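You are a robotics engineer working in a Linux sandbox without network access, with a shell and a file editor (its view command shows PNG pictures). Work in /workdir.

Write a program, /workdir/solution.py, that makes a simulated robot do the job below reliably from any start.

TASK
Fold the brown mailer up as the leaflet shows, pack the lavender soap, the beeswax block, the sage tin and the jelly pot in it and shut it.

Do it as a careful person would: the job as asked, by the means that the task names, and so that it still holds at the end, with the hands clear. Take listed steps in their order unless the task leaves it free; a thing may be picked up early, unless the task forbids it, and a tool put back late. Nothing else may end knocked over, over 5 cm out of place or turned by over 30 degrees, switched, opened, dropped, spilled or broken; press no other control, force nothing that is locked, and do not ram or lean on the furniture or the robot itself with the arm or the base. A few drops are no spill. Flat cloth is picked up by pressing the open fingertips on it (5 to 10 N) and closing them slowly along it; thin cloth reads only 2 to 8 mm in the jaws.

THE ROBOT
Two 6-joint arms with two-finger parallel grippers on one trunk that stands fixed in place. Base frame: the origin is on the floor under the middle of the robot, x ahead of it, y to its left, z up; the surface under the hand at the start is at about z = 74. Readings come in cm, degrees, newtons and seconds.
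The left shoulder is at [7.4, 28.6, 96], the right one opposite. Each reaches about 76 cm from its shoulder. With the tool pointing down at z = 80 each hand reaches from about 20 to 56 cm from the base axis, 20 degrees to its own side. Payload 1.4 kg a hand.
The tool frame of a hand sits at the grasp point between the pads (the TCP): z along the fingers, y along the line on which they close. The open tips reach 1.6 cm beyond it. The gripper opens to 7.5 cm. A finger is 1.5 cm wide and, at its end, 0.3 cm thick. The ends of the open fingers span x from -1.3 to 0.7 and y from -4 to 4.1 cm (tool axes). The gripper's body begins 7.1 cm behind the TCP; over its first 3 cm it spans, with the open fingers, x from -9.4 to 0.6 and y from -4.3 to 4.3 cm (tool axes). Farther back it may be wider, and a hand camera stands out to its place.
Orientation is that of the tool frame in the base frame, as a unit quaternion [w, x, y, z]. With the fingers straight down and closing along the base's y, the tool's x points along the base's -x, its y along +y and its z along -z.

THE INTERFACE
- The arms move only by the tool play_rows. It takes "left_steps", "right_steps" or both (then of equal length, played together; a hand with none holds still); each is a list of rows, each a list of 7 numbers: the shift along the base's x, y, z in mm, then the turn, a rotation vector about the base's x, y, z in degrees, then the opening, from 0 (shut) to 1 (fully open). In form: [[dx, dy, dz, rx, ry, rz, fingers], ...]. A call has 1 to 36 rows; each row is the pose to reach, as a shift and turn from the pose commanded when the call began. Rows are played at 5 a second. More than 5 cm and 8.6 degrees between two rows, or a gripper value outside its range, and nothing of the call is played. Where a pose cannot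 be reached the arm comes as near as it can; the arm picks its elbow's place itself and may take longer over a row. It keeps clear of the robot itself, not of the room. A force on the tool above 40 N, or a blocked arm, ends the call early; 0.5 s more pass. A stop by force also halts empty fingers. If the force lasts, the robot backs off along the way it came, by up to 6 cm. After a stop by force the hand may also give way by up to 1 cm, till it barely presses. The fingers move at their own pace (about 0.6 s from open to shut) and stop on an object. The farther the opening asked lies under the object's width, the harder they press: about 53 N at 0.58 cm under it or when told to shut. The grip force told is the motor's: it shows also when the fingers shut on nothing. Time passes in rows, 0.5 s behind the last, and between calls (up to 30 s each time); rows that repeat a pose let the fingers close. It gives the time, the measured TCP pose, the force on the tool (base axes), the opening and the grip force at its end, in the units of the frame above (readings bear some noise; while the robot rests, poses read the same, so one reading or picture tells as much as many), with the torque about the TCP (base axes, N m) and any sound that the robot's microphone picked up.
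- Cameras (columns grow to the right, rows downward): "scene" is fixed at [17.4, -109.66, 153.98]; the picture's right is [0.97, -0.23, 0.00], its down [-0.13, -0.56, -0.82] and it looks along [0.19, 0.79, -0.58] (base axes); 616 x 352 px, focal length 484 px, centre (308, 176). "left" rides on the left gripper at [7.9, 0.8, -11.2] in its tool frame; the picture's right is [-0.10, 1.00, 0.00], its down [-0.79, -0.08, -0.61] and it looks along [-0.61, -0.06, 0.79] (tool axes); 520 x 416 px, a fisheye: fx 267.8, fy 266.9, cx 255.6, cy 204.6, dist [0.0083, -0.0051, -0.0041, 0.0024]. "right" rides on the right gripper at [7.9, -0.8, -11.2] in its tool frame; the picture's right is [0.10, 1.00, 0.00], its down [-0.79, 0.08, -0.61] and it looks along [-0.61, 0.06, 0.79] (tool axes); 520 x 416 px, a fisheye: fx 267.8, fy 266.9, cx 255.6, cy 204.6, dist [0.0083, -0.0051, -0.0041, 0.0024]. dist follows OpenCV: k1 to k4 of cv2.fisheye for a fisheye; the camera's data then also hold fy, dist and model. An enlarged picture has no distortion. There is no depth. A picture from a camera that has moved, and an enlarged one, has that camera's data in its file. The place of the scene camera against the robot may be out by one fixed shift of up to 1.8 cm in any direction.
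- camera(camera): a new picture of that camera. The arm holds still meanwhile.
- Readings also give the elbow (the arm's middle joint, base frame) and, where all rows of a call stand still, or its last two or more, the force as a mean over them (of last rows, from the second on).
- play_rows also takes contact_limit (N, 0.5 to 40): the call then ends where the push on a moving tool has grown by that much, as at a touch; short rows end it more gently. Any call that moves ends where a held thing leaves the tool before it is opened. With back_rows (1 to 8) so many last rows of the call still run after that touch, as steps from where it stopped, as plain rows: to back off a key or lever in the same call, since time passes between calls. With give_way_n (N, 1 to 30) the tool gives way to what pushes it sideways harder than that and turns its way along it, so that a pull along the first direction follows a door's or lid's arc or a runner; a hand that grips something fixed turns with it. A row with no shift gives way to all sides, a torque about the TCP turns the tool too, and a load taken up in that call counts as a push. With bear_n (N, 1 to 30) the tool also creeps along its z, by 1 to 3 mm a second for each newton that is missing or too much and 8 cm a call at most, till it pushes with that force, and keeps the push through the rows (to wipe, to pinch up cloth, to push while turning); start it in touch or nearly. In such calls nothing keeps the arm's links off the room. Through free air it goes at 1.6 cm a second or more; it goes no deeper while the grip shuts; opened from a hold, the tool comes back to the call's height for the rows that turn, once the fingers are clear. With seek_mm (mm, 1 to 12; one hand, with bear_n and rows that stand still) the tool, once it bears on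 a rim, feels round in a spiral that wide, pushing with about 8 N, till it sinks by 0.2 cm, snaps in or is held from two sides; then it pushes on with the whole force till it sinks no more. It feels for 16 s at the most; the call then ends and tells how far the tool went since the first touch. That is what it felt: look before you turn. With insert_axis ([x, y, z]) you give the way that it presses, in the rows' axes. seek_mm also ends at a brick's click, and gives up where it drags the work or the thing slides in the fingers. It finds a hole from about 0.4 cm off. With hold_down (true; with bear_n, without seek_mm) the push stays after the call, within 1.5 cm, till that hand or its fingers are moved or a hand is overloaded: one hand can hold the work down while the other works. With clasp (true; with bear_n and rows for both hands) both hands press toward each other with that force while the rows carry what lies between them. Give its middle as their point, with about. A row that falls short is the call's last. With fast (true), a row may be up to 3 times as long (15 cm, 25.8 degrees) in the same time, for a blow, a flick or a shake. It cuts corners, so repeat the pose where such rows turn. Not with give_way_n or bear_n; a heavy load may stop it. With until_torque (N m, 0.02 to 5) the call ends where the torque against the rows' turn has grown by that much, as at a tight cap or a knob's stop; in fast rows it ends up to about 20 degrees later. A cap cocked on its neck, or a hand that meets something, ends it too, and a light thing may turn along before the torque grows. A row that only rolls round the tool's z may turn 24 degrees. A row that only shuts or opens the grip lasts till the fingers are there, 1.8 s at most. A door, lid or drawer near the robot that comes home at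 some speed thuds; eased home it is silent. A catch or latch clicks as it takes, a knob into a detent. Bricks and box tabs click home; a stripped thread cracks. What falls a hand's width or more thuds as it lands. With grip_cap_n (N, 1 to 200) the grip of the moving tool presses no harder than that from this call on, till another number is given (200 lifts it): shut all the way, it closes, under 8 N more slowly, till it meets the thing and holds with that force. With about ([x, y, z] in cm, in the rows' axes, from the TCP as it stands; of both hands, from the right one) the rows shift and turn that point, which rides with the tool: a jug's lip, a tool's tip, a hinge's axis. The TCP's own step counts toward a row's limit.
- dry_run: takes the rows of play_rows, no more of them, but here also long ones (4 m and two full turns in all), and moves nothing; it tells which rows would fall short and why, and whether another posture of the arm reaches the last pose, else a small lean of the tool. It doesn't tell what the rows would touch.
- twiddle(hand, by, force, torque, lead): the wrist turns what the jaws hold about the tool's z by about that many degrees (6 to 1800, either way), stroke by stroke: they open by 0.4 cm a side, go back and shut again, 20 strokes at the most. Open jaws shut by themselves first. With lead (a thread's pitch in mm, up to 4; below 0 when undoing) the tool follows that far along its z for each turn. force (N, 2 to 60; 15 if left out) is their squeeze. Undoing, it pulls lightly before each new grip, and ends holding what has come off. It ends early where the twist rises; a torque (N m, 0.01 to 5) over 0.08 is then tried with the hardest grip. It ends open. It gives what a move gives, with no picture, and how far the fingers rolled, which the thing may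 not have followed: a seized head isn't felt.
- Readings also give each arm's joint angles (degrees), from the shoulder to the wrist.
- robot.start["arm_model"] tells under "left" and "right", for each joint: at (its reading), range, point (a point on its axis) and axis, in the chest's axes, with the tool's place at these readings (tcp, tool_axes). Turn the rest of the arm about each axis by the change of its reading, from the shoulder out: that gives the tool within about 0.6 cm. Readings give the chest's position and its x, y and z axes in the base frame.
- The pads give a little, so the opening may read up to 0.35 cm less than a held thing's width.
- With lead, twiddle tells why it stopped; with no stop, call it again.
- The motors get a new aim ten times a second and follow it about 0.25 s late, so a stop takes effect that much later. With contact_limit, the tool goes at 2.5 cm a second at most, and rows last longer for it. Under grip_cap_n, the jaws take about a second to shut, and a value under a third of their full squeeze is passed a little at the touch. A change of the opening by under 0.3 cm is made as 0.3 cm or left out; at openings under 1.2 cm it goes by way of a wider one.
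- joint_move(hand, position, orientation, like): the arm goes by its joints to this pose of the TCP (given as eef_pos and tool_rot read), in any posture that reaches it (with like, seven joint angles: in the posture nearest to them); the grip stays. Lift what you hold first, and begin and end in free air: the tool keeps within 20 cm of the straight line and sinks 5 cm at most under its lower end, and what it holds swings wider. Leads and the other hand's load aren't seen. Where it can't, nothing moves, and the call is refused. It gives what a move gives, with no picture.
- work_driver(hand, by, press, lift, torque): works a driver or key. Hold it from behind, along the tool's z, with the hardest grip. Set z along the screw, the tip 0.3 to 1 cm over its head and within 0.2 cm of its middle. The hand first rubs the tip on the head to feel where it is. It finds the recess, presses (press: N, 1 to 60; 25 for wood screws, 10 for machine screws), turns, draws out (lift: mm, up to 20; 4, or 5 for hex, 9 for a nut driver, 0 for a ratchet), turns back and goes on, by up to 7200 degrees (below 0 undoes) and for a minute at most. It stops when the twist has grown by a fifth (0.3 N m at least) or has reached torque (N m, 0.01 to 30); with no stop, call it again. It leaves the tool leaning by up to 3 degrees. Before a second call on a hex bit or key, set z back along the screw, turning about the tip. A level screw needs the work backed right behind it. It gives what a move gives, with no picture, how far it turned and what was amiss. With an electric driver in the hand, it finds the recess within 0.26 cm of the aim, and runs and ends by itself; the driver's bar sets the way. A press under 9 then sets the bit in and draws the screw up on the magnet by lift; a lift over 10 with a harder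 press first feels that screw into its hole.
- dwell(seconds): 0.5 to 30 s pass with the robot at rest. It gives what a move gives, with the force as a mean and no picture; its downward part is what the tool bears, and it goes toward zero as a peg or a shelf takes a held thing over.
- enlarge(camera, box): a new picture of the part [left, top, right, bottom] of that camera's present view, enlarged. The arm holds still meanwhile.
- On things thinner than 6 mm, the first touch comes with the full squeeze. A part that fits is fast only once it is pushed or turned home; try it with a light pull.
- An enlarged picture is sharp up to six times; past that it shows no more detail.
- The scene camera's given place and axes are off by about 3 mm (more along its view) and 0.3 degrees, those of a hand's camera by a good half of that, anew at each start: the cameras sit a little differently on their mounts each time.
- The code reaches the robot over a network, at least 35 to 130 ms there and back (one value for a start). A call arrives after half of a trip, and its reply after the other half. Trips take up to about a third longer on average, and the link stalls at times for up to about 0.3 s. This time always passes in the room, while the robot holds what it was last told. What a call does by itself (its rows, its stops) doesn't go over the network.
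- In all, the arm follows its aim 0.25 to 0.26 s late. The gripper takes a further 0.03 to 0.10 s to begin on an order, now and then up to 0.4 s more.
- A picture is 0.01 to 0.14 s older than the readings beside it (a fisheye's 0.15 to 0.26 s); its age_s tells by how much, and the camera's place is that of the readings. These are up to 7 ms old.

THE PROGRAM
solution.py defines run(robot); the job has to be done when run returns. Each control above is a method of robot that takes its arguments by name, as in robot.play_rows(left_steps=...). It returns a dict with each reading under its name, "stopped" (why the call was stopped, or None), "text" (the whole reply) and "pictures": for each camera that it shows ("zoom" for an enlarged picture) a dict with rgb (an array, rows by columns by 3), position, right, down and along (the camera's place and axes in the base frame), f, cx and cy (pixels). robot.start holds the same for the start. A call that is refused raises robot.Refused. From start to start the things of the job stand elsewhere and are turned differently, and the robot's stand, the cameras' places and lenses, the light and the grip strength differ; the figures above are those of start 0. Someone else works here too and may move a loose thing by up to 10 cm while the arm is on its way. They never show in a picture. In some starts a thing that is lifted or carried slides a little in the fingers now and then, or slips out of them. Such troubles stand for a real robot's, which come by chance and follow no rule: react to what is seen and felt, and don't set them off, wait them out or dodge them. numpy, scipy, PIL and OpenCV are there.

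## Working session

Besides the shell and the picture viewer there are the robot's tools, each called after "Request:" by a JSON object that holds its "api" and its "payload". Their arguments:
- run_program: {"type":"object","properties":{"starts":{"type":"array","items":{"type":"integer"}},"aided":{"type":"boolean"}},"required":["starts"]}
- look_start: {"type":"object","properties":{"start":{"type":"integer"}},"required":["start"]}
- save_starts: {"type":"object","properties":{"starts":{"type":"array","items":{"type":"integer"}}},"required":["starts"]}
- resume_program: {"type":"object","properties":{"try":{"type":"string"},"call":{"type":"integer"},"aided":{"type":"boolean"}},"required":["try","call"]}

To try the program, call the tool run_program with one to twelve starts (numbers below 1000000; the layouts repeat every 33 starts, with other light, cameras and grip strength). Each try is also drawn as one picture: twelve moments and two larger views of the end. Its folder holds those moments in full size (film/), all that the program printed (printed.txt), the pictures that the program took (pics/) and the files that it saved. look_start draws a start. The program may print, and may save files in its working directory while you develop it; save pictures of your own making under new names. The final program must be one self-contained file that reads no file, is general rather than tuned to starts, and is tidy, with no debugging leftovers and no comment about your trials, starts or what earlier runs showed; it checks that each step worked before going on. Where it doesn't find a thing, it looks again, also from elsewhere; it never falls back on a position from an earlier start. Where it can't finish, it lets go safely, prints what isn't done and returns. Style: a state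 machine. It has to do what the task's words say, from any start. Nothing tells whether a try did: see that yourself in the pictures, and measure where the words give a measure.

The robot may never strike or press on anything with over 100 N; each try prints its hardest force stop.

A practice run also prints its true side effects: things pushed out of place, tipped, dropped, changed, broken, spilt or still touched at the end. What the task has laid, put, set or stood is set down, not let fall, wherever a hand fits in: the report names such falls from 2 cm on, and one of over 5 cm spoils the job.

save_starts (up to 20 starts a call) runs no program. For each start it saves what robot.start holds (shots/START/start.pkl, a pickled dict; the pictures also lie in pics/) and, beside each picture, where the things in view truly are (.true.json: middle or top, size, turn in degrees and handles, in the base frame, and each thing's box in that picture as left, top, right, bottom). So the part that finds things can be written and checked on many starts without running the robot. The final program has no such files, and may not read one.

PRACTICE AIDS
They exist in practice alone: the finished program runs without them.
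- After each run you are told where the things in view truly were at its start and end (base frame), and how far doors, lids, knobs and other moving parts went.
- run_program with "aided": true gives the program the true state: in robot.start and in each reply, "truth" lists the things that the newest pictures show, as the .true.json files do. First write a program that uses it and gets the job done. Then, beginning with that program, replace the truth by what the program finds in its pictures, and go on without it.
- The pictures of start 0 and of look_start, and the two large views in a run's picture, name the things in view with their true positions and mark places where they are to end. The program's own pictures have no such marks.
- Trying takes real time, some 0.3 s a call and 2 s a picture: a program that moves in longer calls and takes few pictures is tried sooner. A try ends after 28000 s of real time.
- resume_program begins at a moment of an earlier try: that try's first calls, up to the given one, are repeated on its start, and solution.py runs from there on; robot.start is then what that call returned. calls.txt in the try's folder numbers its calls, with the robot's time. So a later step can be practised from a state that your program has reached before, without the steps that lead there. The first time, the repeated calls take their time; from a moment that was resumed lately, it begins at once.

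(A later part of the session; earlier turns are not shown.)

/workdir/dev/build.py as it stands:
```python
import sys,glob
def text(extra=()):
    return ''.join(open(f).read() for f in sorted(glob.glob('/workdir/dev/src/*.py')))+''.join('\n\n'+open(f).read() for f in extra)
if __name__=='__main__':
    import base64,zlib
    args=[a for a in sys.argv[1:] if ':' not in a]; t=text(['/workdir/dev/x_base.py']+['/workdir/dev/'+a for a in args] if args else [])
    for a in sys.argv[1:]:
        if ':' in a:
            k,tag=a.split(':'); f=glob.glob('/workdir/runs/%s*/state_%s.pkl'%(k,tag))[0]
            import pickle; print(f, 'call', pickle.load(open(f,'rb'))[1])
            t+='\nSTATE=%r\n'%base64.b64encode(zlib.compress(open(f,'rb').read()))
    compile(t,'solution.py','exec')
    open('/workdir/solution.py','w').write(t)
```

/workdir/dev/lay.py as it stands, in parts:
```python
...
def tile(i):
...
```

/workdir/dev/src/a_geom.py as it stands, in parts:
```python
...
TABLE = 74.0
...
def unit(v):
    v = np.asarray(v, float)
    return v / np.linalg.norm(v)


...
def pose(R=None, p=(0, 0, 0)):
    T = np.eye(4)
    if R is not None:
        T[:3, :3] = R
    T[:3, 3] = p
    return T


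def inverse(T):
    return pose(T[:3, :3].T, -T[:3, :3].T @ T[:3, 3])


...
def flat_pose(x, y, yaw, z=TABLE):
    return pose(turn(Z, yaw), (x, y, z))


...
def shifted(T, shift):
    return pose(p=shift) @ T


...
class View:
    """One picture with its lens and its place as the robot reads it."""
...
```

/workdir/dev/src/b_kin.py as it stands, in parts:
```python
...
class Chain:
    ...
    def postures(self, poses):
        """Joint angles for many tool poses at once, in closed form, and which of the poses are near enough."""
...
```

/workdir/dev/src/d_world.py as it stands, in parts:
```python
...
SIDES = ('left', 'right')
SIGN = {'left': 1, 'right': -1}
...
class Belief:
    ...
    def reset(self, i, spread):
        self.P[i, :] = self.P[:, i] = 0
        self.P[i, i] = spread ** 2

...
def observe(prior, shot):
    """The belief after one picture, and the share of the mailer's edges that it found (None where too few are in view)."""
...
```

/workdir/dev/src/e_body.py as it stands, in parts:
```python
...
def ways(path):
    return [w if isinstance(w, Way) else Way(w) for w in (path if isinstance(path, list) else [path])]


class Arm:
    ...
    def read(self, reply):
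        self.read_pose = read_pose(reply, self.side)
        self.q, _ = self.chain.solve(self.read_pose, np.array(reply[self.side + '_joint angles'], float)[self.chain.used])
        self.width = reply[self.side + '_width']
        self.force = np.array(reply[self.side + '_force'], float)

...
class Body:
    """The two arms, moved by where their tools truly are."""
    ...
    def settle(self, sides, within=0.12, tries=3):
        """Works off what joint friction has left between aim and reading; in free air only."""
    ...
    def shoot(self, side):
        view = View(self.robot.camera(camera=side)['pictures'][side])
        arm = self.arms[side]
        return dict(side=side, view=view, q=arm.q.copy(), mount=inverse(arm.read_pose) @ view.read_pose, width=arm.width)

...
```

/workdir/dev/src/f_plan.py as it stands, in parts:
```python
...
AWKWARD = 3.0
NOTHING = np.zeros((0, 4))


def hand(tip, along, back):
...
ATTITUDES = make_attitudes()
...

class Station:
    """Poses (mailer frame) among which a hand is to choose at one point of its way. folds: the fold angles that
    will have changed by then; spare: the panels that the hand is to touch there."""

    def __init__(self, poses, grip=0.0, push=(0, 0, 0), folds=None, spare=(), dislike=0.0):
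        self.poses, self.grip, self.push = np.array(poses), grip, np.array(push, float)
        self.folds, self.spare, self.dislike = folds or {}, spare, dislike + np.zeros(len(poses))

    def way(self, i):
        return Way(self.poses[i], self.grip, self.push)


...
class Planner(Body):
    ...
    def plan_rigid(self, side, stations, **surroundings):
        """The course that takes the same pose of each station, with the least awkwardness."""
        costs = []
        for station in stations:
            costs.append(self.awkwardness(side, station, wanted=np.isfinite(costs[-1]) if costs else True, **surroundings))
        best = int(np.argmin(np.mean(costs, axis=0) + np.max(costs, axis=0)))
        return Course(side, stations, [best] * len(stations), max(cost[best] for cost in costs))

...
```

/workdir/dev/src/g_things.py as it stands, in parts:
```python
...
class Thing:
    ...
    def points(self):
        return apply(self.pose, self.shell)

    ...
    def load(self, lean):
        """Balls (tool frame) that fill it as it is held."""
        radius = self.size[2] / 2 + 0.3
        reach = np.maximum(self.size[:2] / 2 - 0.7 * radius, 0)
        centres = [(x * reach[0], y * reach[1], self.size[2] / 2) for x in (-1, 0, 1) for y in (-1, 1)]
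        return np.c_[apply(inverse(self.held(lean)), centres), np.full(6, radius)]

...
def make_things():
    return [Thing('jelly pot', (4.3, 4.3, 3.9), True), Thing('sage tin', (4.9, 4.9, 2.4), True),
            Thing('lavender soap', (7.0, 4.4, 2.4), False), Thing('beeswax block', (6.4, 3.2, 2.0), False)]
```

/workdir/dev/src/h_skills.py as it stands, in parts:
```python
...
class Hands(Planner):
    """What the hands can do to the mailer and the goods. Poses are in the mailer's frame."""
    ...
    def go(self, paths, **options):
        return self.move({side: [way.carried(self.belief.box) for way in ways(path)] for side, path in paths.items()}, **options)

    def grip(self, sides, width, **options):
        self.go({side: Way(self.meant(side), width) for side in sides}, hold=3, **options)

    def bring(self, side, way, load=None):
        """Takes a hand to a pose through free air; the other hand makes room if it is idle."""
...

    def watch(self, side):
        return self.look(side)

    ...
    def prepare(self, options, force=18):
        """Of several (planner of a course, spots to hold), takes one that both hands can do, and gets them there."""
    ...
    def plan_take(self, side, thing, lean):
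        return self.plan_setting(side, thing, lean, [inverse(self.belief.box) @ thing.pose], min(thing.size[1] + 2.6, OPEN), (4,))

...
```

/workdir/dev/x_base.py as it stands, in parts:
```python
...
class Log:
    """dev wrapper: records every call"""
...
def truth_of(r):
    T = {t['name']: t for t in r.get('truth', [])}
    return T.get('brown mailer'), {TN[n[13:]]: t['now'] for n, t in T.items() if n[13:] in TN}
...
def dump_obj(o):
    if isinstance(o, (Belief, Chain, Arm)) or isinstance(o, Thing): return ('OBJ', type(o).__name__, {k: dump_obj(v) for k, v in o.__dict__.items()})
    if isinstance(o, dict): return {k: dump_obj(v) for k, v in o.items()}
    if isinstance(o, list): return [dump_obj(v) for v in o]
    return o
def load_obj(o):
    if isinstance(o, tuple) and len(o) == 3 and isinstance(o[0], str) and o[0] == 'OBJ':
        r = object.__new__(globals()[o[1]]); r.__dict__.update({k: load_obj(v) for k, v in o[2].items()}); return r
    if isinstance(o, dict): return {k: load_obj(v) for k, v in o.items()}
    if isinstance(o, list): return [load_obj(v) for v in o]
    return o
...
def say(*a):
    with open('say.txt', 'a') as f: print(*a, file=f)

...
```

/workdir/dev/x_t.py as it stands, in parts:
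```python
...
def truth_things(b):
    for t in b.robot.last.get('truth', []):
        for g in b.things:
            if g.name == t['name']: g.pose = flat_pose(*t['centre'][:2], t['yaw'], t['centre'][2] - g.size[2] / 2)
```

```bash
cd /workdir/dev; python3 - <<'EOF'
import re
p='src/f_plan.py'; s=open(p).read()
s=s.replace('''class Station:''','''def viewing(point, distance, attitudes=ATTITUDES):
    """Poses, one for each attitude, in which the hand's camera has a free view of a point."""
    poses = np.tile(np.eye(4), (len(attitudes), 1, 1))
    poses[:, :3, :3] = attitudes
    poses[:, :3, 3] = point - attitudes @ (EYE + distance * SIGHT)
    return poses


class Station:''')
s=s.replace('''NOTHING = np.zeros((0, 4))
''','''NOTHING = np.zeros((0, 4))
EYE, SIGHT = np.array([7.9, 0, -11.2]), unit([-0.3, 0, 1])
''')
open(p,'w').write(s)
p='src/h_skills.py'; s=open(p).read()
s=s.replace('''    def watch(self, side):''','''    def overlook(self, side, point, distance):
        """Takes a hand to where its camera looks down on a point (base frame)."""
        poses = viewing(np.array(point, float), distance)
        moved = np.abs(self.belief.postures(side, poses)[0] - self.arms[side].q).max(axis=1)
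        station = Station(inverse(self.belief.box) @ poses, dislike=5 * (1 + (ATTITUDES @ SIGHT)[:, 2]) + moved / 300)
        self.bring(side, self.plan_rigid(side, [station]).ways[0])

    def watch(self, side):''')
open(p,'w').write(s)
p='x_base.py'; s=open(p).read()
s+='''
_shoot = Body.shoot
def dev_shoot(self, side):
    import inspect
    shot = _shoot(self, side); pic = dict(self.robot.last['pictures'][side]); pic['rgb'] = cv2.imencode('.png', pic['rgb'])[1]
    pickle.dump(dict(belief=dump_obj(self.belief), shot={k: v for k, v in shot.items() if k != 'view'}, pic=pic, truth=self.robot.last.get('truth', []), things=dump_obj(getattr(self, 'things', [])),
                     by=[f.function for f in inspect.stack(0)[1:8]], tag=getattr(self, 'tag', '')), open('shot_%d.pkl' % self.robot.n, 'wb'))
    return shot
Body.shoot = dev_shoot
'''
open(p,'w').write(s)
EOF
cat >> lib.py <<'EOF'
def load_shots(d):
    if 'load_obj' not in globals(): exec(open('/workdir/dev/x_base.py').read(),globals())
    out=[]
    for f in sorted(glob.glob(d+'/shot_*.pkl'),key=lambda f:int(f.split('_')[-1][:-4])):
        out.append(load_shot(f))
    return out
def load_shot(f):
    if 'load_obj' not in globals(): exec(open('/workdir/dev/x_base.py').read(),globals())
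    e=pickle.load(open(f,'rb')); e['pic']['rgb']=cv2.imdecode(e['pic']['rgb'],1); s=e['shot']; s['view']=View(e['pic'])
    s.update(belief=load_obj(e['belief']),truth={t['name']:t for t in e['truth']},things=load_obj(e['things']),by=e['by'],tag=e['tag'],n=int(f.split('_')[-1][:-4]),dir=os.path.dirname(f))
    return s
def rundirs(k): return sorted(glob.glob('/workdir/runs/%03d_*'%k),key=lambda d:int(d.split('start')[-1]))
EOF
cat > x_b.py <<'EOF'
def run(robot):
    b = Hands(Log(robot)); b.things = make_things(); t0 = time.time()
    for side in SIDES:
        for x, y in ((34, 30), (56, 28), (42, 2)):
            b.overlook(side, (x, y * SIGN[side], TABLE), 42); b.tag = 'survey'; shot = b.shoot(side); truth_things(b)
            m, _ = truth_of(b.robot.last)
            if m and b.belief.P[36, 36] > 100:
                b.belief.box = flat_pose(m['centre'][0], m['centre'][1], m['yaw'] + 90)
                for i, s in ((36, .5), (37, .5), (41, .01)): b.belief.reset(i, s)
            if y == 2: b.belief, share = observe(b.belief, shot); say('share', share)
    for t in b.things:
        b.cloud = np.vstack([g.points() for g in b.things if g is not t]); side = 'left' if t.pose[1, 3] > 0 else 'right'
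        lean = min((25, 15, 35, 0, 45), key=lambda l: round(b.plan_take(side, t, l).cost + .2))
        down, above = b.plan_take(side, t, lean).ways
        b.bring(side, above); b.settle([side]); b.tag = 'above ' + t.name; b.belief, share = observe(b.belief, b.shoot(side))
        b.go({side: down}, speed=1.2); b.settle([side], .2); b.grip([side], 0, grip_cap_n=25); b.go({side: shifted(down.T, 2.5 * Z)}, speed=1.2)
        b.tag = 'held ' + t.name; b.shoot(side)
        b.go({side: down.T}, speed=1); b.grip([side], down.grip); b.go({side: above})
    say('time', time.time() - t0, time.process_time())
EOF
python3 build.py x_t.py x_b.py
```

```text
(no output)
```

Request:
{"api": "run_program", "payload": {"starts": [1,6,9,12,19,25], "aided": true}}

```text
start 1: the program crashed; ended at 56 s after 40 calls; force stops 0; side effects: none; picture: runs/073_start1/film.png
truly, at the start (base frame, cm): brown mailer middle [43.4, 6.8, 74.1], turned -96.0 degrees; lavender soap middle [63.7, -29.2, 75.2], turned -145.0 degrees; brown mailer inside top [43.8, 6.8, 74.3], turned -96.0 degrees; beeswax block middle [59.9, 27.2, 75.0], turned 84.0 degrees; sage tin middle [56.0, 44.8, 75.2], turned -67.0 degrees; jelly pot middle [35.3, -32.6, 75.9], turned 13.0 degrees; brown mailer left inner wall middle [45.5, 26.6, 74.1], turned to 0.0 degrees (shut 90.0, open 0.0); brown mailer left wall top middle [45.1, 23.2, 74.1], turned to 0.0 degrees (shut 90.0, open 0.0); brown mailer left front ear middle [35.6, 19.9, 74.1], turned to -0.0 degrees (shut 90.0, open 0.0); brown mailer left outer wall middle [44.8, 19.7, 74.1], turned to 0.0 degrees (shut 90.0, open 0.0); brown mailer right inner wall middle [41.3, -13.0, 74.1], turned to 0.0 degrees (shut 90.0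, open 0.0)
truly, at the end (base frame, cm): brown mailer middle [43.4, 6.8, 74.1], turned -96.0 degrees; lavender soap middle [63.7, -29.2, 75.2], turned -145.0 degrees; brown mailer inside top [43.8, 6.8, 74.3], turned -96.0 degrees; beeswax block middle [59.9, 27.2, 75.0], turned 84.0 degrees; sage tin middle [56.0, 44.7, 75.2], turned -66.0 degrees; jelly pot middle [35.5, -32.9, 75.9], turned 13.0 degrees; brown mailer left inner wall middle [45.5, 26.6, 74.1], turned to 0.0 degrees (shut 90.0, open 0.0); brown mailer right inner wall middle [41.3, -13.0, 74.1], turned to 0.0 degrees (shut 90.0, open 0.0); brown mailer right wall top middle [41.7, -9.6, 74.1], turned to 0.0 degrees (shut 90.0, open 0.0); brown mailer left back ear middle [53.8, 18.0, 74.1], turned to 0.0 degrees (shut 90.0, open 0.0); brown mailer left outer wall middle [44.8, 19.7, 74.1], turned to 0.0 degrees (shut 90.0, open 0.0); brown mailer right outer wall middle [42.0, -6.1, 74.1], turned to 0.0 degrees (shut 90.0, open 0.0); brown mailer right front ear middle [33.0, -4.4, 74.1], turned to -0.0 degrees (shut 90.0, open 0.0); brown mailer left lid wing middle [63.0, 15.8, 74.1], turned to 0.0 degrees (shut 90.0, open 0.0); brown mailer right back ear middle [51.2, -6.3, 74.1], turned to 0.0 degrees (shut 90.0, open 0.0); brown mailer right lid wing middle [60.7, -6.1, 74.1], turned to 0.0 degrees (shut 90.0, open 0.0)
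truly, parts that move: brown mailer left inner wall turns from 90 (shut) to 0 (open) degrees: 0 at the start, 0 to 0 on the way, 0 at the end; brown mailer left wall top turns from 90 (shut) to 0 (open) degrees: 0 at the start, 0 to 0 on the way, 0 at the end; brown mailer left front ear turns from 90 (shut) to 0 (open) degrees: -0 at the start, -0 to -0 on the way, -0 at the end; brown mailer left outer wall turns from 90 (shut) to 0 (open) degrees: 0 at the start, 0 to 0 on the way, 0 at the end; brown mailer right inner wall turns from 90 (shut) to 0 (open) degrees: 0 at the start, 0 to 0 on the way, 0 at the end; brown mailer front wall turns from 90 (shut) to 0 (open) degrees: 0 at the start, 0 to 0 on the way, 0 at the end; brown mailer left back ear turns from 90 (shut) to 0 (open) degrees: 0 at the start, 0 to 0 on the way, 0 at the end; brown mailer right front ear turns from 90 (shut) to 0 (open) degrees: -0 at the start, -0 to -0 on the way, -0 at the end
Traceback (most recent call last):
  File "solution.py", line 1824, in run
    lean = min((25, 15, 35, 0, 45), key=lambda l: round(b.plan_take(side, t, l).cost + .2))
  File "solution.py", line 1824, in <lambda>
    lean = min((25, 15, 35, 0, 45), key=lambda l: round(b.plan_take(side, t, l).cost + .2))
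                                                  ~~~~~^^^^^^^^^^^^^^^^^^^^^^^^^^^^^^^^^^^
OverflowError: cannot convert float infinity to integer

start 6: the program crashed; ended at 83 s after 62 calls; force stops 0; side effects: gift wax is still touched; picture: runs/073_start6/film.png
truly, at the start (base frame, cm): brown mailer middle [40.1, -5.1, 74.1], turned -93.0 degrees; lavender soap middle [30.8, -41.1, 75.2], turned -154.0 degrees; brown mailer inside top [40.5, -5.2, 74.3], turned -93.0 degrees; beeswax block middle [64.7, 16.0, 75.0], turned -134.0 degrees; sage tin middle [55.6, 14.9, 75.2], turned -179.0 degrees; jelly pot middle [58.1, -30.2, 75.9], turned 57.0 degrees; brown mailer right wall top middle [39.2, -21.6, 74.1], turned to 0.0 degrees (shut 90.0, open 0.0); brown mailer right front ear middle [30.2, -16.9, 74.1], turned to -0.0 degrees (shut 90.0, open 0.0); brown mailer right outer wall middle [39.3, -18.1, 74.1], turned to 0.0 degrees (shut 90.0, open 0.0); brown mailer right inner wall middle [39.0, -25.0, 74.1], turned to 0.0 degrees (shut 90.0, open 0.0); brown mailer right back ear middle [48.5, -17.9, 74.1], turned to 0.0 degrees (shut 90.0, open 0.0); brown mailer front wall middle [30.8, -4.6, 74.1], turned to 0.0 degrees (shut 90.0, open 0.0); brown mailer back wall middle [49.4, -5.6, 74.1], turned to -0.0 degrees (shut 90.0, open 0.0); brown mailer right lid wing middle [58.0, -17.2, 74.1], turned to 0.0 degrees (shut 90.0, open 0.0); brown mailer left front ear middle [31.6, 7.6, 74.1], turned to -0.0 degrees (shut 90.0, open 0.0); brown mailer lid middle [58.5, -6.1, 74.1], turned to -0.0 degrees (shut 90.0, open 0.0)
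truly, at the end (base frame, cm): brown mailer middle [40.1, -5.1, 74.1], turned -93.0 degrees; lavender soap middle [30.2, -41.1, 75.2], turned -154.0 degrees; brown mailer inside top [40.5, -5.2, 74.3], turned -93.0 degrees; beeswax block middle [65.4, 15.4, 75.2], turned -133.0 degrees; sage tin middle [55.1, 14.7, 75.2], turned -180.0 degrees; jelly pot middle [57.8, -30.6, 75.9], turned 54.0 degrees; brown mailer left lid wing middle [59.2, 4.9, 74.1], turned to 0.0 degrees (shut 90.0, open 0.0); brown mailer left back ear middle [49.9, 6.6, 74.1], turned to 0.0 degrees (shut 90.0, open 0.0); brown mailer right inner wall middle [39.0, -25.0, 74.1], turned to 0.0 degrees (shut 90.0, open 0.0); brown mailer tuck flap middle [67.2, -6.6, 74.1], turned to -0.0 degrees (shut 90.0, open 0.0); brown mailer right wall top middle [39.2, -21.6, 74.1], turned to 0.0 degrees (shut 90.0, open 0.0); brown mailer lid middle [58.5, -6.1, 74.1], turned to -0.0 degrees (shut 90.0, open 0.0); brown mailer left inner wall middle [41.1, 14.8, 74.1], turned to 0.0 degrees (shut 90.0, open 0.0); brown mailer left wall top middle [41.0, 11.3, 74.1], turned to 0.0 degrees (shut 90.0, open 0.0); brown mailer right front ear middle [30.2, -16.9, 74.1], turned to -0.0 degrees (shut 90.0, open 0.0); brown mailer right outer wall middle [39.3, -18.1, 74.1], turned to 0.0 degrees (shut 90.0, open 0.0)
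truly, parts that move: brown mailer right wall top turns from 90 (shut) to 0 (open) degrees: 0 at the start, 0 to 0 on the way, 0 at the end; brown mailer right front ear turns from 90 (shut) to 0 (open) degrees: -0 at the start, -0 to -0 on the way, -0 at the end; brown mailer right outer wall turns from 90 (shut) to 0 (open) degrees: 0 at the start, 0 to 0 on the way, 0 at the end; brown mailer right inner wall turns from 90 (shut) to 0 (open) degrees: 0 at the start, 0 to 0 on the way, 0 at the end; brown mailer right back ear turns from 90 (shut) to 0 (open) degrees: 0 at the start, 0 to 0 on the way, 0 at the end; brown mailer front wall turns from 90 (shut) to 0 (open) degrees: 0 at the start, 0 to 0 on the way, 0 at the end; brown mailer back wall turns from 90 (shut) to 0 (open) degrees: -0 at the start, -0 to -0 on the way, -0 at the end; brown mailer right lid wing turns from 90 (shut) to 0 (open) degrees: 0 at the start, 0 to 0 on the way, 0 at the end
Traceback (most recent call last):
  File "solution.py", line 1827, in run
    b.go({side: down}, speed=1.2); b.settle([side], .2); b.grip([side], 0, grip_cap_n=25); b.go({side: shifted(down.T, 2.5 * Z)}, speed=1.2)
                                                                                           ~~~~^^^^^^^^^^^^^^^^^^^^^^^^^^^^^^^^^^^^^^^^^^^^^
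  File "solution.py", line 1252, in go
    return self.move({side: [way.carried(self.belief.box) for way in ways(path)] for side, path in paths.items()}, **options)
           ~~~~~~~~~^^^^^^^^^^^^^^^^^^^^^^^^^^^^^^^^^^^^^^^^^^^^^^^^^^^^^^^^^^^^^^^^^^^^^^^^^^^^^^^^^^^^^^^^^^^^^^^^^^^^^^^^^
  File "solution.py", line 1781, in w
    t = time.process_time(); r = f(self, *a, **k); after(self, r, time.process_time() - t, *a); return r
                                 ~^^^^^^^^^^^^^^^
  File "solution.py", line 775, in move
    raise Trouble(f'the {side} hand cannot reach {np.round(b.T[:3, 3], 1)}')
<run_path>.Trouble: the left hand cannot reach [64.2 15.8 78.8]

start 9: the program crashed; ended at 67 s after 50 calls; force stops 0; side effects: none; picture: runs/073_start9/film.png
truly, at the start (base frame, cm): brown mailer middle [38.7, 7.8, 74.1], turned -84.0 degrees; lavender soap middle [48.4, -24.3, 75.2], turned 118.0 degrees; brown mailer inside top [39.1, 7.9, 74.3], turned -84.0 degrees; beeswax block middle [63.6, 29.1, 75.0], turned 8.0 degrees; sage tin middle [36.7, 48.5, 75.2], turned 31.0 degrees; jelly pot middle [55.3, -7.4, 75.9], turned -92.0 degrees; brown mailer left front ear middle [28.3, 19.0, 74.1], turned to -0.0 degrees (shut 90.0, open 0.0); brown mailer left inner wall middle [36.6, 27.6, 74.1], turned to 0.0 degrees (shut 90.0, open 0.0); brown mailer left wall top middle [37.0, 24.2, 74.1], turned to 0.0 degrees (shut 90.0, open 0.0); brown mailer left outer wall middle [37.3, 20.8, 74.1], turned to 0.0 degrees (shut 90.0, open 0.0); brown mailer left back ear middle [46.5, 21.0, 74.1], turned to 0.0 degrees (shut 90.0, open 0.0); brown mailer front wall middle [29.5, 6.8, 74.1], turned to 0.0 degrees (shut 90.0, open 0.0); brown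 mailer back wall middle [48.0, 8.8, 74.1], turned to -0.0 degrees (shut 90.0, open 0.0); brown mailer left lid wing middle [56.0, 20.8, 74.1], turned to 0.0 degrees (shut 90.0, open 0.0); brown mailer right front ear middle [30.9, -5.3, 74.1], turned to -0.0 degrees (shut 90.0, open 0.0); brown mailer lid middle [57.1, 9.8, 74.1], turned to -0.0 degrees (shut 90.0, open 0.0)
truly, at the end (base frame, cm): brown mailer middle [38.7, 7.8, 74.1], turned -84.0 degrees; lavender soap middle [48.3, -24.3, 75.2], turned 118.0 degrees; brown mailer inside top [39.1, 7.9, 74.3], turned -84.0 degrees; beeswax block middle [63.6, 29.1, 75.0], turned 8.0 degrees; sage tin middle [36.3, 48.4, 75.2], turned 32.0 degrees; jelly pot middle [55.5, -8.0, 75.9], turned -93.0 degrees; brown mailer right inner wall middle [40.9, -12.0, 74.1], turned to 0.0 degrees (shut 90.0, open 0.0); brown mailer left inner wall middle [36.6, 27.6, 74.1], turned to 0.0 degrees (shut 90.0, open 0.0); brown mailer right back ear middle [49.2, -3.4, 74.1], turned to 0.0 degrees (shut 90.0, open 0.0); brown mailer right outer wall middle [40.1, -5.1, 74.1], turned to 0.0 degrees (shut 90.0, open 0.0); brown mailer left wall top middle [37.0, 24.2, 74.1], turned to 0.0 degrees (shut 90.0, open 0.0); brown mailer right lid wing middle [58.3, -1.2, 74.1], turned to 0.0 degrees (shut 90.0, open 0.0); brown mailer right front ear middle [30.9, -5.3, 74.1], turned to -0.0 degrees (shut 90.0, open 0.0); brown mailer left outer wall middle [37.3, 20.8, 74.1], turned to 0.0 degrees (shut 90.0, open 0.0); brown mailer left back ear middle [46.5, 21.0, 74.1], turned to 0.0 degrees (shut 90.0, open 0.0); brown mailer left front ear middle [28.3, 19.0, 74.1], turned to -0.0 degrees (shut 90.0, open 0.0)
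truly, parts that move: brown mailer left front ear turns from 90 (shut) to 0 (open) degrees: -0 at the start, -0 to -0 on the way, -0 at the end; brown mailer left inner wall turns from 90 (shut) to 0 (open) degrees: 0 at the start, 0 to 0 on the way, 0 at the end; brown mailer left wall top turns from 90 (shut) to 0 (open) degrees: 0 at the start, 0 to 0 on the way, 0 at the end; brown mailer left outer wall turns from 90 (shut) to 0 (open) degrees: 0 at the start, 0 to 0 on the way, 0 at the end; brown mailer left back ear turns from 90 (shut) to 0 (open) degrees: 0 at the start, 0 to 0 on the way, 0 at the end; brown mailer front wall turns from 90 (shut) to 0 (open) degrees: 0 at the start, 0 to 0 on the way, 0 at the end; brown mailer back wall turns from 90 (shut) to 0 (open) degrees: -0 at the start, -0 to -0 on the way, -0 at the end; brown mailer left lid wing turns from 90 (shut) to 0 (open) degrees: 0 at the start, 0 to 0 on the way, 0 at the end
Traceback (most recent call last):
  File "solution.py", line 1824, in run
    lean = min((25, 15, 35, 0, 45), key=lambda l: round(b.plan_take(side, t, l).cost + .2))
  File "solution.py", line 1824, in <lambda>
    lean = min((25, 15, 35, 0, 45), key=lambda l: round(b.plan_take(side, t, l).cost + .2))
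                                                  ~~~~~^^^^^^^^^^^^^^^^^^^^^^^^^^^^^^^^^^^
OverflowError: cannot convert float infinity to integer

start 12: the program ran to its end; ended at 90 s after 63 calls; force stops 0; side effects: none; picture: runs/073_start12/film.png
truly, at the start (base frame, cm): brown mailer middle [28.2, -0.6, 74.1], turned -64.0 degrees; lavender soap middle [50.8, -15.1, 75.2], turned 63.0 degrees; brown mailer inside top [28.6, -0.4, 74.3], turned -64.0 degrees; beeswax block middle [47.5, 32.8, 75.0], turned 177.0 degrees; sage tin middle [26.4, 39.2, 75.2], turned -132.0 degrees; jelly pot middle [20.7, -23.6, 75.9], turned -99.0 degrees; brown mailer left back ear middle [31.0, 14.5, 74.1], turned to 0.0 degrees (shut 90.0, open 0.0); brown mailer left lid wing middle [39.9, 17.5, 74.1], turned to 0.0 degrees (shut 90.0, open 0.0); brown mailer left wall top middle [20.9, 14.2, 74.1], turned to 0.0 degrees (shut 90.0, open 0.0); brown mailer left inner wall middle [19.3, 17.3, 74.1], turned to 0.0 degrees (shut 90.0, open 0.0); brown mailer left outer wall middle [22.4, 11.1, 74.1], turned to 0.0 degrees (shut 90.0, open 0.0); brown mailer right front ear middle [25.4, -15.6, 74.1], turned to -0.0 degrees (shut 90.0, open 0.0); brown mailer front wall middle [19.9, -4.7, 74.1], turned to 0.0 degrees (shut 90.0, open 0.0); brown mailer right outer wall middle [34.0, -12.2, 74.1], turned to 0.0 degrees (shut 90.0, open 0.0); brown mailer lid middle [44.7, 7.6, 74.1], turned to -0.0 degrees (shut 90.0, open 0.0); brown mailer back wall middle [36.5, 3.6, 74.1], turned to -0.0 degrees (shut 90.0, open 0.0)
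truly, at the end (base frame, cm): brown mailer middle [28.2, -0.6, 74.1], turned -64.0 degrees; lavender soap middle [50.9, -15.2, 75.2], turned 63.0 degrees; brown mailer inside top [28.6, -0.4, 74.3], turned -64.0 degrees; beeswax block middle [47.0, 32.9, 75.0], turned 177.0 degrees; sage tin middle [26.6, 39.1, 75.2], turned -131.0 degrees; jelly pot middle [21.0, -23.6, 75.9], turned -98.0 degrees; brown mailer right back ear middle [41.8, -7.5, 74.1], turned to 0.0 degrees (shut 90.0, open 0.0); brown mailer right lid wing middle [49.7, -2.2, 74.1], turned to 0.0 degrees (shut 90.0, open 0.0); brown mailer right inner wall middle [37.0, -18.4, 74.1], turned to 0.0 degrees (shut 90.0, open 0.0); brown mailer right wall top middle [35.5, -15.4, 74.1], turned to 0.0 degrees (shut 90.0, open 0.0); brown mailer right outer wall middle [34.0, -12.2, 74.1], turned to 0.0 degrees (shut 90.0, open 0.0); brown mailer left lid wing middle [39.9, 17.5, 74.1], turned to 0.0 degrees (shut 90.0, open 0.0); brown mailer tuck flap middle [52.6, 11.5, 74.1], turned to -0.0 degrees (shut 90.0, open 0.0); mailer leaflet middle [70.1, -2.3, 87.3], turned -95.0 degrees; brown mailer back wall middle [36.5, 3.6, 74.1], turned to -0.0 degrees (shut 90.0, open 0.0); brown mailer lid middle [44.7, 7.6, 74.1], turned to -0.0 degrees (shut 90.0, open 0.0)
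truly, parts that move: brown mailer left back ear turns from 90 (shut) to 0 (open) degrees: 0 at the start, 0 to 0 on the way, 0 at the end; brown mailer left lid wing turns from 90 (shut) to 0 (open) degrees: 0 at the start, 0 to 0 on the way, 0 at the end; brown mailer left wall top turns from 90 (shut) to 0 (open) degrees: 0 at the start, 0 to 0 on the way, 0 at the end; brown mailer left inner wall turns from 90 (shut) to 0 (open) degrees: 0 at the start, 0 to 0 on the way, 0 at the end; brown mailer left outer wall turns from 90 (shut) to 0 (open) degrees: 0 at the start, 0 to 0 on the way, 0 at the end; brown mailer right front ear turns from 90 (shut) to 0 (open) degrees: -0 at the start, -0 to -0 on the way, -0 at the end; brown mailer front wall turns from 90 (shut) to 0 (open) degrees: 0 at the start, 0 to 0 on the way, 0 at the end; brown mailer right outer wall turns from 90 (shut) to 0 (open) degrees: 0 at the start, 0 to 0 on the way, 0 at the end

start 19: the program ran to its end; ended at 86 s after 63 calls; force stops 0; side effects: none; picture: runs/073_start19/film.png
truly, at the start (base frame, cm): brown mailer middle [40.9, -0.1, 74.1], turned -78.0 degrees; lavender soap middle [65.9, -16.1, 75.2], turned 107.0 degrees; brown mailer inside top [41.3, 0.0, 74.3], turned -78.0 degrees; beeswax block middle [47.1, 25.3, 75.0], turned -85.0 degrees; sage tin middle [28.6, 29.9, 75.2], turned -16.0 degrees; jelly pot middle [45.6, -27.7, 75.9], turned -34.0 degrees; brown mailer left inner wall middle [36.7, 19.4, 74.1], turned to 0.0 degrees (shut 90.0, open 0.0); brown mailer right front ear middle [34.4, -14.0, 74.1], turned to -0.0 degrees (shut 90.0, open 0.0); brown mailer left wall top middle [37.5, 16.0, 74.1], turned to 0.0 degrees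 (shut 90.0, open 0.0); brown mailer left outer wall middle [38.2, 12.6, 74.1], turned to 0.0 degrees (shut 90.0, open 0.0); brown mailer front wall middle [31.8, -2.0, 74.1], turned to 0.0 degrees (shut 90.0, open 0.0); brown mailer left front ear middle [29.4, 10.0, 74.1], turned to -0.0 degrees (shut 90.0, open 0.0); brown mailer right outer wall middle [43.6, -12.8, 74.1], turned to 0.0 degrees (shut 90.0, open 0.0); brown mailer right wall top middle [44.3, -16.2, 74.1], turned to 0.0 degrees (shut 90.0, open 0.0); brown mailer left back ear middle [47.3, 13.8, 74.1], turned to 0.0 degrees (shut 90.0, open 0.0); brown mailer right inner wall middle [45.0, -19.6, 74.1], turned to 0.0 degrees (shut 90.0, open 0.0)
truly, at the end (base frame, cm): brown mailer middle [40.9, -0.1, 74.1], turned -78.0 degrees; lavender soap middle [65.7, -16.2, 75.2], turned 107.0 degrees; brown mailer inside top [41.3, 0.0, 74.3], turned -78.0 degrees; beeswax block middle [47.0, 25.3, 75.0], turned -85.0 degrees; sage tin middle [28.0, 29.8, 75.2], turned -16.0 degrees; jelly pot middle [45.6, -27.8, 75.9], turned -34.0 degrees; brown mailer right lid wing middle [61.3, -7.0, 74.1], turned to 0.0 degrees (shut 90.0, open 0.0); brown mailer left back ear middle [47.3, 13.8, 74.1], turned to 0.0 degrees (shut 90.0, open 0.0); brown mailer left inner wall middle [36.7, 19.4, 74.1], turned to 0.0 degrees (shut 90.0, open 0.0); brown mailer left wall top middle [37.5, 16.0, 74.1], turned to 0.0 degrees (shut 90.0, open 0.0); brown mailer right back ear middle [52.4, -10.1, 74.1], turned to 0.0 degrees (shut 90.0, open 0.0); brown mailer left lid wing middle [56.7, 14.6, 74.1], turned to 0.0 degrees (shut 90.0, open 0.0); brown mailer left outer wall middle [38.2, 12.6, 74.1], turned to 0.0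 degrees (shut 90.0, open 0.0); brown mailer right inner wall middle [45.0, -19.6, 74.1], turned to 0.0 degrees (shut 90.0, open 0.0); brown mailer right wall top middle [44.3, -16.2, 74.1], turned to 0.0 degrees (shut 90.0, open 0.0); brown mailer lid middle [58.9, 3.7, 74.1], turned to -0.0 degrees (shut 90.0, open 0.0)
truly, parts that move: brown mailer left inner wall turns from 90 (shut) to 0 (open) degrees: 0 at the start, 0 to 0 on the way, 0 at the end; brown mailer right front ear turns from 90 (shut) to 0 (open) degrees: -0 at the start, -0 to -0 on the way, -0 at the end; brown mailer left wall top turns from 90 (shut) to 0 (open) degrees: 0 at the start, 0 to 0 on the way, 0 at the end; brown mailer left outer wall turns from 90 (shut) to 0 (open) degrees: 0 at the start, 0 to 0 on the way, 0 at the end; brown mailer front wall turns from 90 (shut) to 0 (open) degrees: 0 at the start, 0 to 0 on the way, 0 at the end; brown mailer left front ear turns from 90 (shut) to 0 (open) degrees: -0 at the start, -0 to -0 on the way, -0 at the end; brown mailer right outer wall turns from 90 (shut) to 0 (open) degrees: 0 at the start, 0 to 0 on the way, 0 at the end; brown mailer right wall top turns from 90 (shut) to 0 (open) degrees: 0 at the start, 0 to 0 on the way, 0 at the end

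start 25: the program ran to its end; ended at 91 s after 68 calls; force stops 0; side effects: none; picture: runs/073_start25/film.png
truly, at the start (base frame, cm): brown mailer middle [35.8, 16.1, 74.1], turned 155.0 degrees; lavender soap middle [25.7, -20.8, 75.2], turned -154.0 degrees; brown mailer inside top [35.6, 15.8, 74.3], turned 155.0 degrees; beeswax block middle [48.9, 40.5, 75.0], turned -29.0 degrees; sage tin middle [27.0, 44.1, 75.2], turned 19.0 degrees; jelly pot middle [34.2, -26.7, 75.9], turned 68.0 degrees; brown mailer lid middle [28.1, -0.6, 74.1], turned to -0.0 degrees (shut 90.0, open 0.0); brown mailer tuck flap middle [24.4, -8.6, 74.1], turned to -0.0 degrees (shut 90.0, open 0.0); brown mailer right lid wing middle [18.0, 3.9, 74.1], turned to 0.0 degrees (shut 90.0, open 0.0); brown mailer back wall middle [31.9, 7.7, 74.1], turned to -0.0 degrees (shut 90.0, open 0.0); brown mailer left lid wing middle [38.0, -5.3, 74.1], turned to 0.0 degrees (shut 90.0, open 0.0); brown mailer right back ear middle [20.8, 13.0, 74.1], turned to 0.0 degrees (shut 90.0, open 0.0); brown mailer left back ear middle [43.1, 2.7, 74.1], turned to 0.0 degrees (shut 90.0, open 0.0); brown mailer right front ear middle [28.6, 29.6, 74.1], turned to -0.0 degrees (shut 90.0, open 0.0); brown mailer right outer wall middle [24.0, 21.6, 74.1], turned to -0.0 degrees (shut 90.0, open 0.0); brown mailer right wall top middle [20.9, 23.1, 74.1], turned to -0.0 degrees (shut 90.0, open 0.0)
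truly, at the end (base frame, cm): brown mailer middle [35.8, 16.1, 74.1], turned 155.0 degrees; lavender soap middle [25.6, -21.0, 75.2], turned -154.0 degrees; brown mailer inside top [35.6, 15.8, 74.3], turned 155.0 degrees; beeswax block middle [48.9, 40.6, 75.0], turned -30.0 degrees; sage tin middle [26.5, 44.0, 75.2], turned 19.0 degrees; jelly pot middle [33.6, -26.8, 75.9], turned 68.0 degrees; brown mailer tuck flap middle [24.4, -8.6, 74.1], turned to -0.0 degrees (shut 90.0, open 0.0); brown mailer front wall middle [39.7, 24.5, 74.1], turned to 0.0 degrees (shut 90.0, open 0.0); brown mailer left lid wing middle [38.0, -5.3, 74.1], turned to 0.0 degrees (shut 90.0, open 0.0); brown mailer lid middle [28.1, -0.6, 74.1], turned to -0.0 degrees (shut 90.0, open 0.0); brown mailer left front ear middle [50.8, 19.3, 74.1], turned to -0.0 degrees (shut 90.0, open 0.0); brown mailer right front ear middle [28.6, 29.6, 74.1], turned to -0.0 degrees (shut 90.0, open 0.0); brown mailer right lid wing middle [18.0, 3.9, 74.1], turned to 0.0 degrees (shut 90.0, open 0.0); brown mailer left back ear middle [43.1, 2.7, 74.1], turned to 0.0 degrees (shut 90.0, open 0.0); brown mailer back wall middle [31.9, 7.7, 74.1], turned to -0.0 degrees (shut 90.0, open 0.0); brown mailer left outer wall middle [47.6, 10.7, 74.1], turned to 0.0 degrees (shut 90.0, open 0.0)
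truly, parts that move: brown mailer lid turns from 90 (shut) to 0 (open) degrees: -0 at the start, -0 to -0 on the way, -0 at the end; brown mailer tuck flap turns from 90 (shut) to 0 (open) degrees: -0 at the start, -0 to -0 on the way, -0 at the end; brown mailer right lid wing turns from 90 (shut) to 0 (open) degrees: 0 at the start, 0 to 0 on the way, 0 at the end; brown mailer back wall turns from 90 (shut) to 0 (open) degrees: -0 at the start, -0 to -0 on the way, -0 at the end; brown mailer left lid wing turns from 90 (shut) to 0 (open) degrees: 0 at the start, 0 to 0 on the way, 0 at the end; brown mailer right back ear turns from 90 (shut) to 0 (open) degrees: 0 at the start, 0 to 0 on the way, 0 at the end; brown mailer left back ear turns from 90 (shut) to 0 (open) degrees: 0 at the start, 0 to 0 on the way, 0 at the end; brown mailer right front ear turns from 90 (shut) to 0 (open) degrees: -0 at the start, -0 to -0 on the way, -0 at the end
```

```bash
cd /workdir; ls runs | tail -8; for d in $(ls -d runs/* | tail -6); do tail -n 1 $d/say.txt; tail -n 3 $d/printed.txt; done
```

```text
071_start0
072_start15
073_start1
073_start12
073_start19
073_start25
073_start6
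073_start9
#40 run<<module><_run_code l[8.9 39.3 3.4] lag[0.2 0.2 1.3] F[1 -1 -1] w7.5 | 
    lean = min((25, 15, 35, 0, 45), key=lambda l: round(b.plan_take(side, t, l).cost + .2))
                                                  ~~~~~^^^^^^^^^^^^^^^^^^^^^^^^^^^^^^^^^^^
OverflowError: cannot convert float infinity to integer
time 64.39084148406982 2.738025561
time 60.822837352752686 2.795928388
time 65.01316571235657 2.748798627
#62 grip<run<<module> l[24. 22.5 1.5] lag[-0.1 0.1 -0.] F[3 0 1] w3.1 | BLOCK [24.2 21.8  1.2] t7
  File "solution.py", line 775, in move
    raise Trouble(f'the {side} hand cannot reach {np.round(b.T[:3, 3], 1)}')
<run_path>.Trouble: the left hand cannot reach [64.2 15.8 78.8]
#50 run<<module><_run_code r[7. -33.2 4.5] lag[-0.3 -0.1 0.3] F[1 0 0] w7.0 | 
    lean = min((25, 15, 35, 0, 45), key=lambda l: round(b.plan_take(side, t, l).cost + .2))
                                                  ~~~~~^^^^^^^^^^^^^^^^^^^^^^^^^^^^^^^^^^^
OverflowError: cannot convert float infinity to integer
```

```bash
cd /workdir/dev
cat > t.py <<'EOF'
from lib import *
rows=[]
for d in rundirs(73)[3:]:
    S=load_shots(d); r=[cv2.resize(s['view'].rgb[40:330,90:430,::-1],None,fx=.7,fy=.7) for s in S if s['tag']!='survey']; rows.append(np.hstack(r))
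S=load_shots(rundirs(73)[2]); r=np.hstack([s['view'].rgb[...,::-1] for s in S if s['tag']=='survey']); rows.append(cv2.resize(r,None,fx=rows[0].shape[1]/r.shape[1],fy=rows[0].shape[1]/r.shape[1],interpolation=cv2.INTER_AREA))
cv2.imwrite('m.png',np.vstack(rows))
EOF
python3 t.py
```

```text
(no output)
```

View /workdir/dev/m.png

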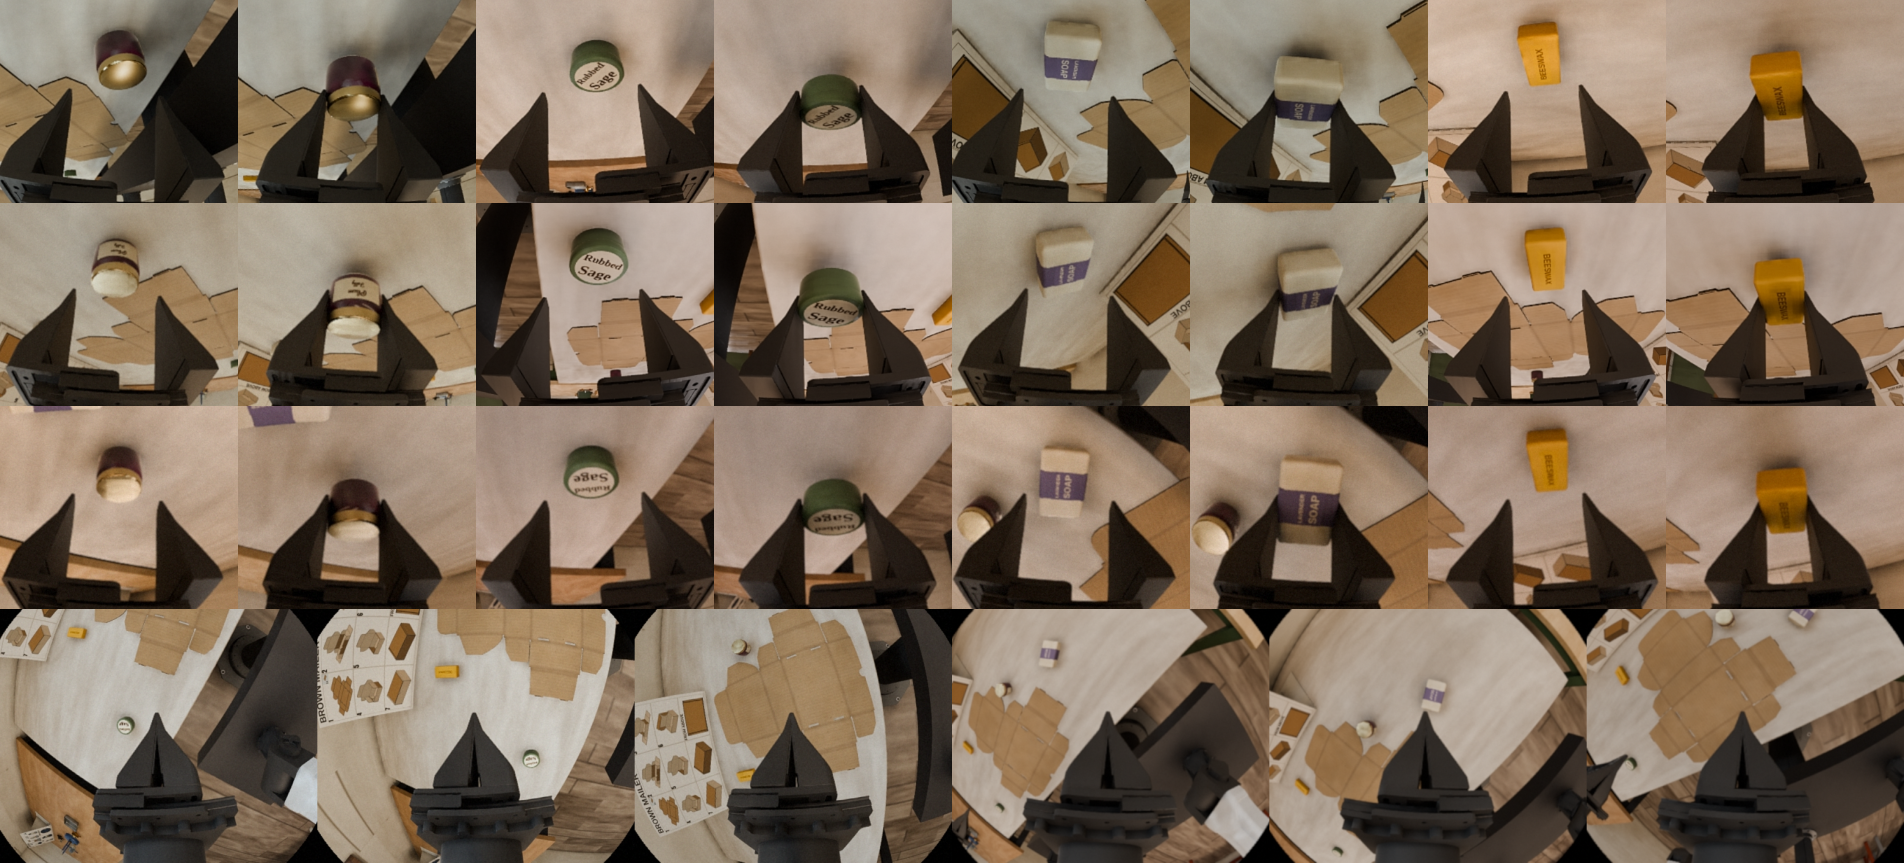

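```bash
cd /workdir/dev; cat > t.py <<'EOF'
from lib import *
def feats(view):
    L=np.log(cv2.GaussianBlur(view.rgb.astype(np.float32),(0,0),0.7)+10); prepare(view)
    F=np.dstack([view.features[...,0],L[...,0]-L[...,2],L[...,1]-(L[...,0]+L[...,2])/2])
    lit=F[...,0]>np.percentile(F[...,0],85)-.45
    t=lit&(F[...,1]<view.white+.08); return F-np.median(F[t],axis=0),np.median(F[t],axis=0)
rows=[]
for d in rundirs(73)[3:]:
    S=load_shots(d); r=[]
    for s in S:
        F,w=feats(s['view'])
        if s['tag']!='survey': r.append(cv2.resize(np.clip(np.dstack([128-F[...,1]*150,128+F[...,2]*500,128+F[...,1]*70]),0,255).astype(np.uint8)[40:330,90:430],None,fx=.7,fy=.7))
    rows.append(np.hstack(r)); print(w)
S=load_shots(rundirs(73)[2]); r=[]
for s in S[:6]:
    F,w=feats(s['view']); r.append(np.clip(np.dstack([128-F[...,1]*150,128+F[...,2]*500,128+F[...,1]*70]),0,255).astype(np.uint8))
r=np.hstack(r); rows.append(cv2.resize(r,None,fx=rows[0].shape[1]/r.shape[1],fy=rows[0].shape[1]/r.shape[1],interpolation=cv2.INTER_AREA))
cv2.imwrite('m.png',np.vstack(rows))
P={'plum':[(0,0,120,40),(0,1,352,70),(2,0,118,458),(2,1,352,490),(1,1,352,312)],'gold':[(0,0,105,75),(1,1,352,320),(2,1,345,510)],'lid':[(1,0,115,285),(2,0,118,490)],'green':[(0,2,596,46),(0,3,832,84),(1,2,598,236),(1,3,832,278),(2,2,590,451),(2,3,834,488)],
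'band':[(0,4,1052,65),(0,5,1285,105),(1,4,1045,272),(1,5,1290,298),(2,4,1045,484),(2,5,1287,500)],'cream':[(0,4,1072,40),(0,5,1308,78),(1,4,1064,248),(2,4,1064,458)],'wax':[(0,6,1530,55),(0,7,1765,80),(1,6,1535,255),(1,7,1765,285),(2,6,1538,455),(2,7,1768,500)],
'card':[(0,0,20,100),(0,1,280,125),(0,4,1170,100),(1,0,170,300),(1,6,1470,310),(2,4,1170,530),(2,6,1450,530)],'finger':[(0,0,50,150),(0,6,1490,150),(1,0,60,350),(2,0,55,560),(2,6,1490,560)],'leaflet':[(0,4,965,120),(1,4,1170,250),(1,5,1405,290)],'shadow':[(0,1,330,50),(1,0,115,230),(2,7,1760,455)]}
SS=[[s for s in load_shots(d) if s['tag']!='survey'] for d in rundirs(73)[3:]]
np.set_printoptions(precision=2)
for k,v in P.items():
    print(k,*[feats(SS[r][c]['view'])[0][int((y-203*r)/.7)+39:,int((x-238*c)/.7)+89:][:3,:3].mean((0,1)) for r,c,x,y in v])
EOF
python3 t.py
```

```text
[ 5.1  0.2 -0. ]
[ 5.2  0.2 -0. ]
[ 5.1  0.3 -0. ]
plum [-1.24  0.23 -0.13] [-1.19  0.29 -0.16] [-1.35  0.31 -0.1 ] [-1.29  0.29 -0.1 ] [-0.35  0.6   0.13]
gold [-0.6   0.75  0.17] [0.11 0.03 0.03] [-1.02  0.61  0.05]
lid [0.09 0.03 0.03] [0.12 0.05 0.03]
green [-1.17  0.21  0.24] [-1.02  0.25  0.25] [-1.2   0.28  0.23] [-1.03  0.29  0.26] [-1.09  0.15  0.24] [-1.01  0.22  0.28]
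band [-0.64 -0.22 -0.2 ] [-1.28 -0.13 -0.2 ] [-0.84 -0.16 -0.22] [-1.14 -0.16 -0.21] [-0.53 -0.18 -0.18] [-0.85 -0.11 -0.19]
cream [-0.03  0.1   0.02] [-0.16  0.23  0.04] [0.04 0.01 0.01] [0.01 0.11 0.03]
wax [-0.22  1.17  0.36] [-0.48  2.63  1.01] [-0.35  1.47  0.48] [-0.47  2.21  0.82] [-0.28  1.57  0.56] [-0.6   2.49  0.93]
card [-0.29  0.46  0.05] [-0.81  0.57  0.08] [-0.23  0.41  0.05] [-0.2   0.36  0.04] [-0.32  0.43  0.04] [-0.43  0.53  0.07] [-0.34  0.49  0.07]
finger [-1.95  0.26 -0.  ] [-1.65  0.31  0.05] [-1.37  0.39  0.03] [-1.49  0.28  0.02] [-1.7   0.32 -0.  ]
leaflet [-0.94  1.19  0.24] [-0.79  1.14  0.21] [-0.77  1.15  0.22]
shadow [-0.26  0.05 -0.  ] [-0.19  0.08  0.  ] [-0.34  0.23  0.03]
```

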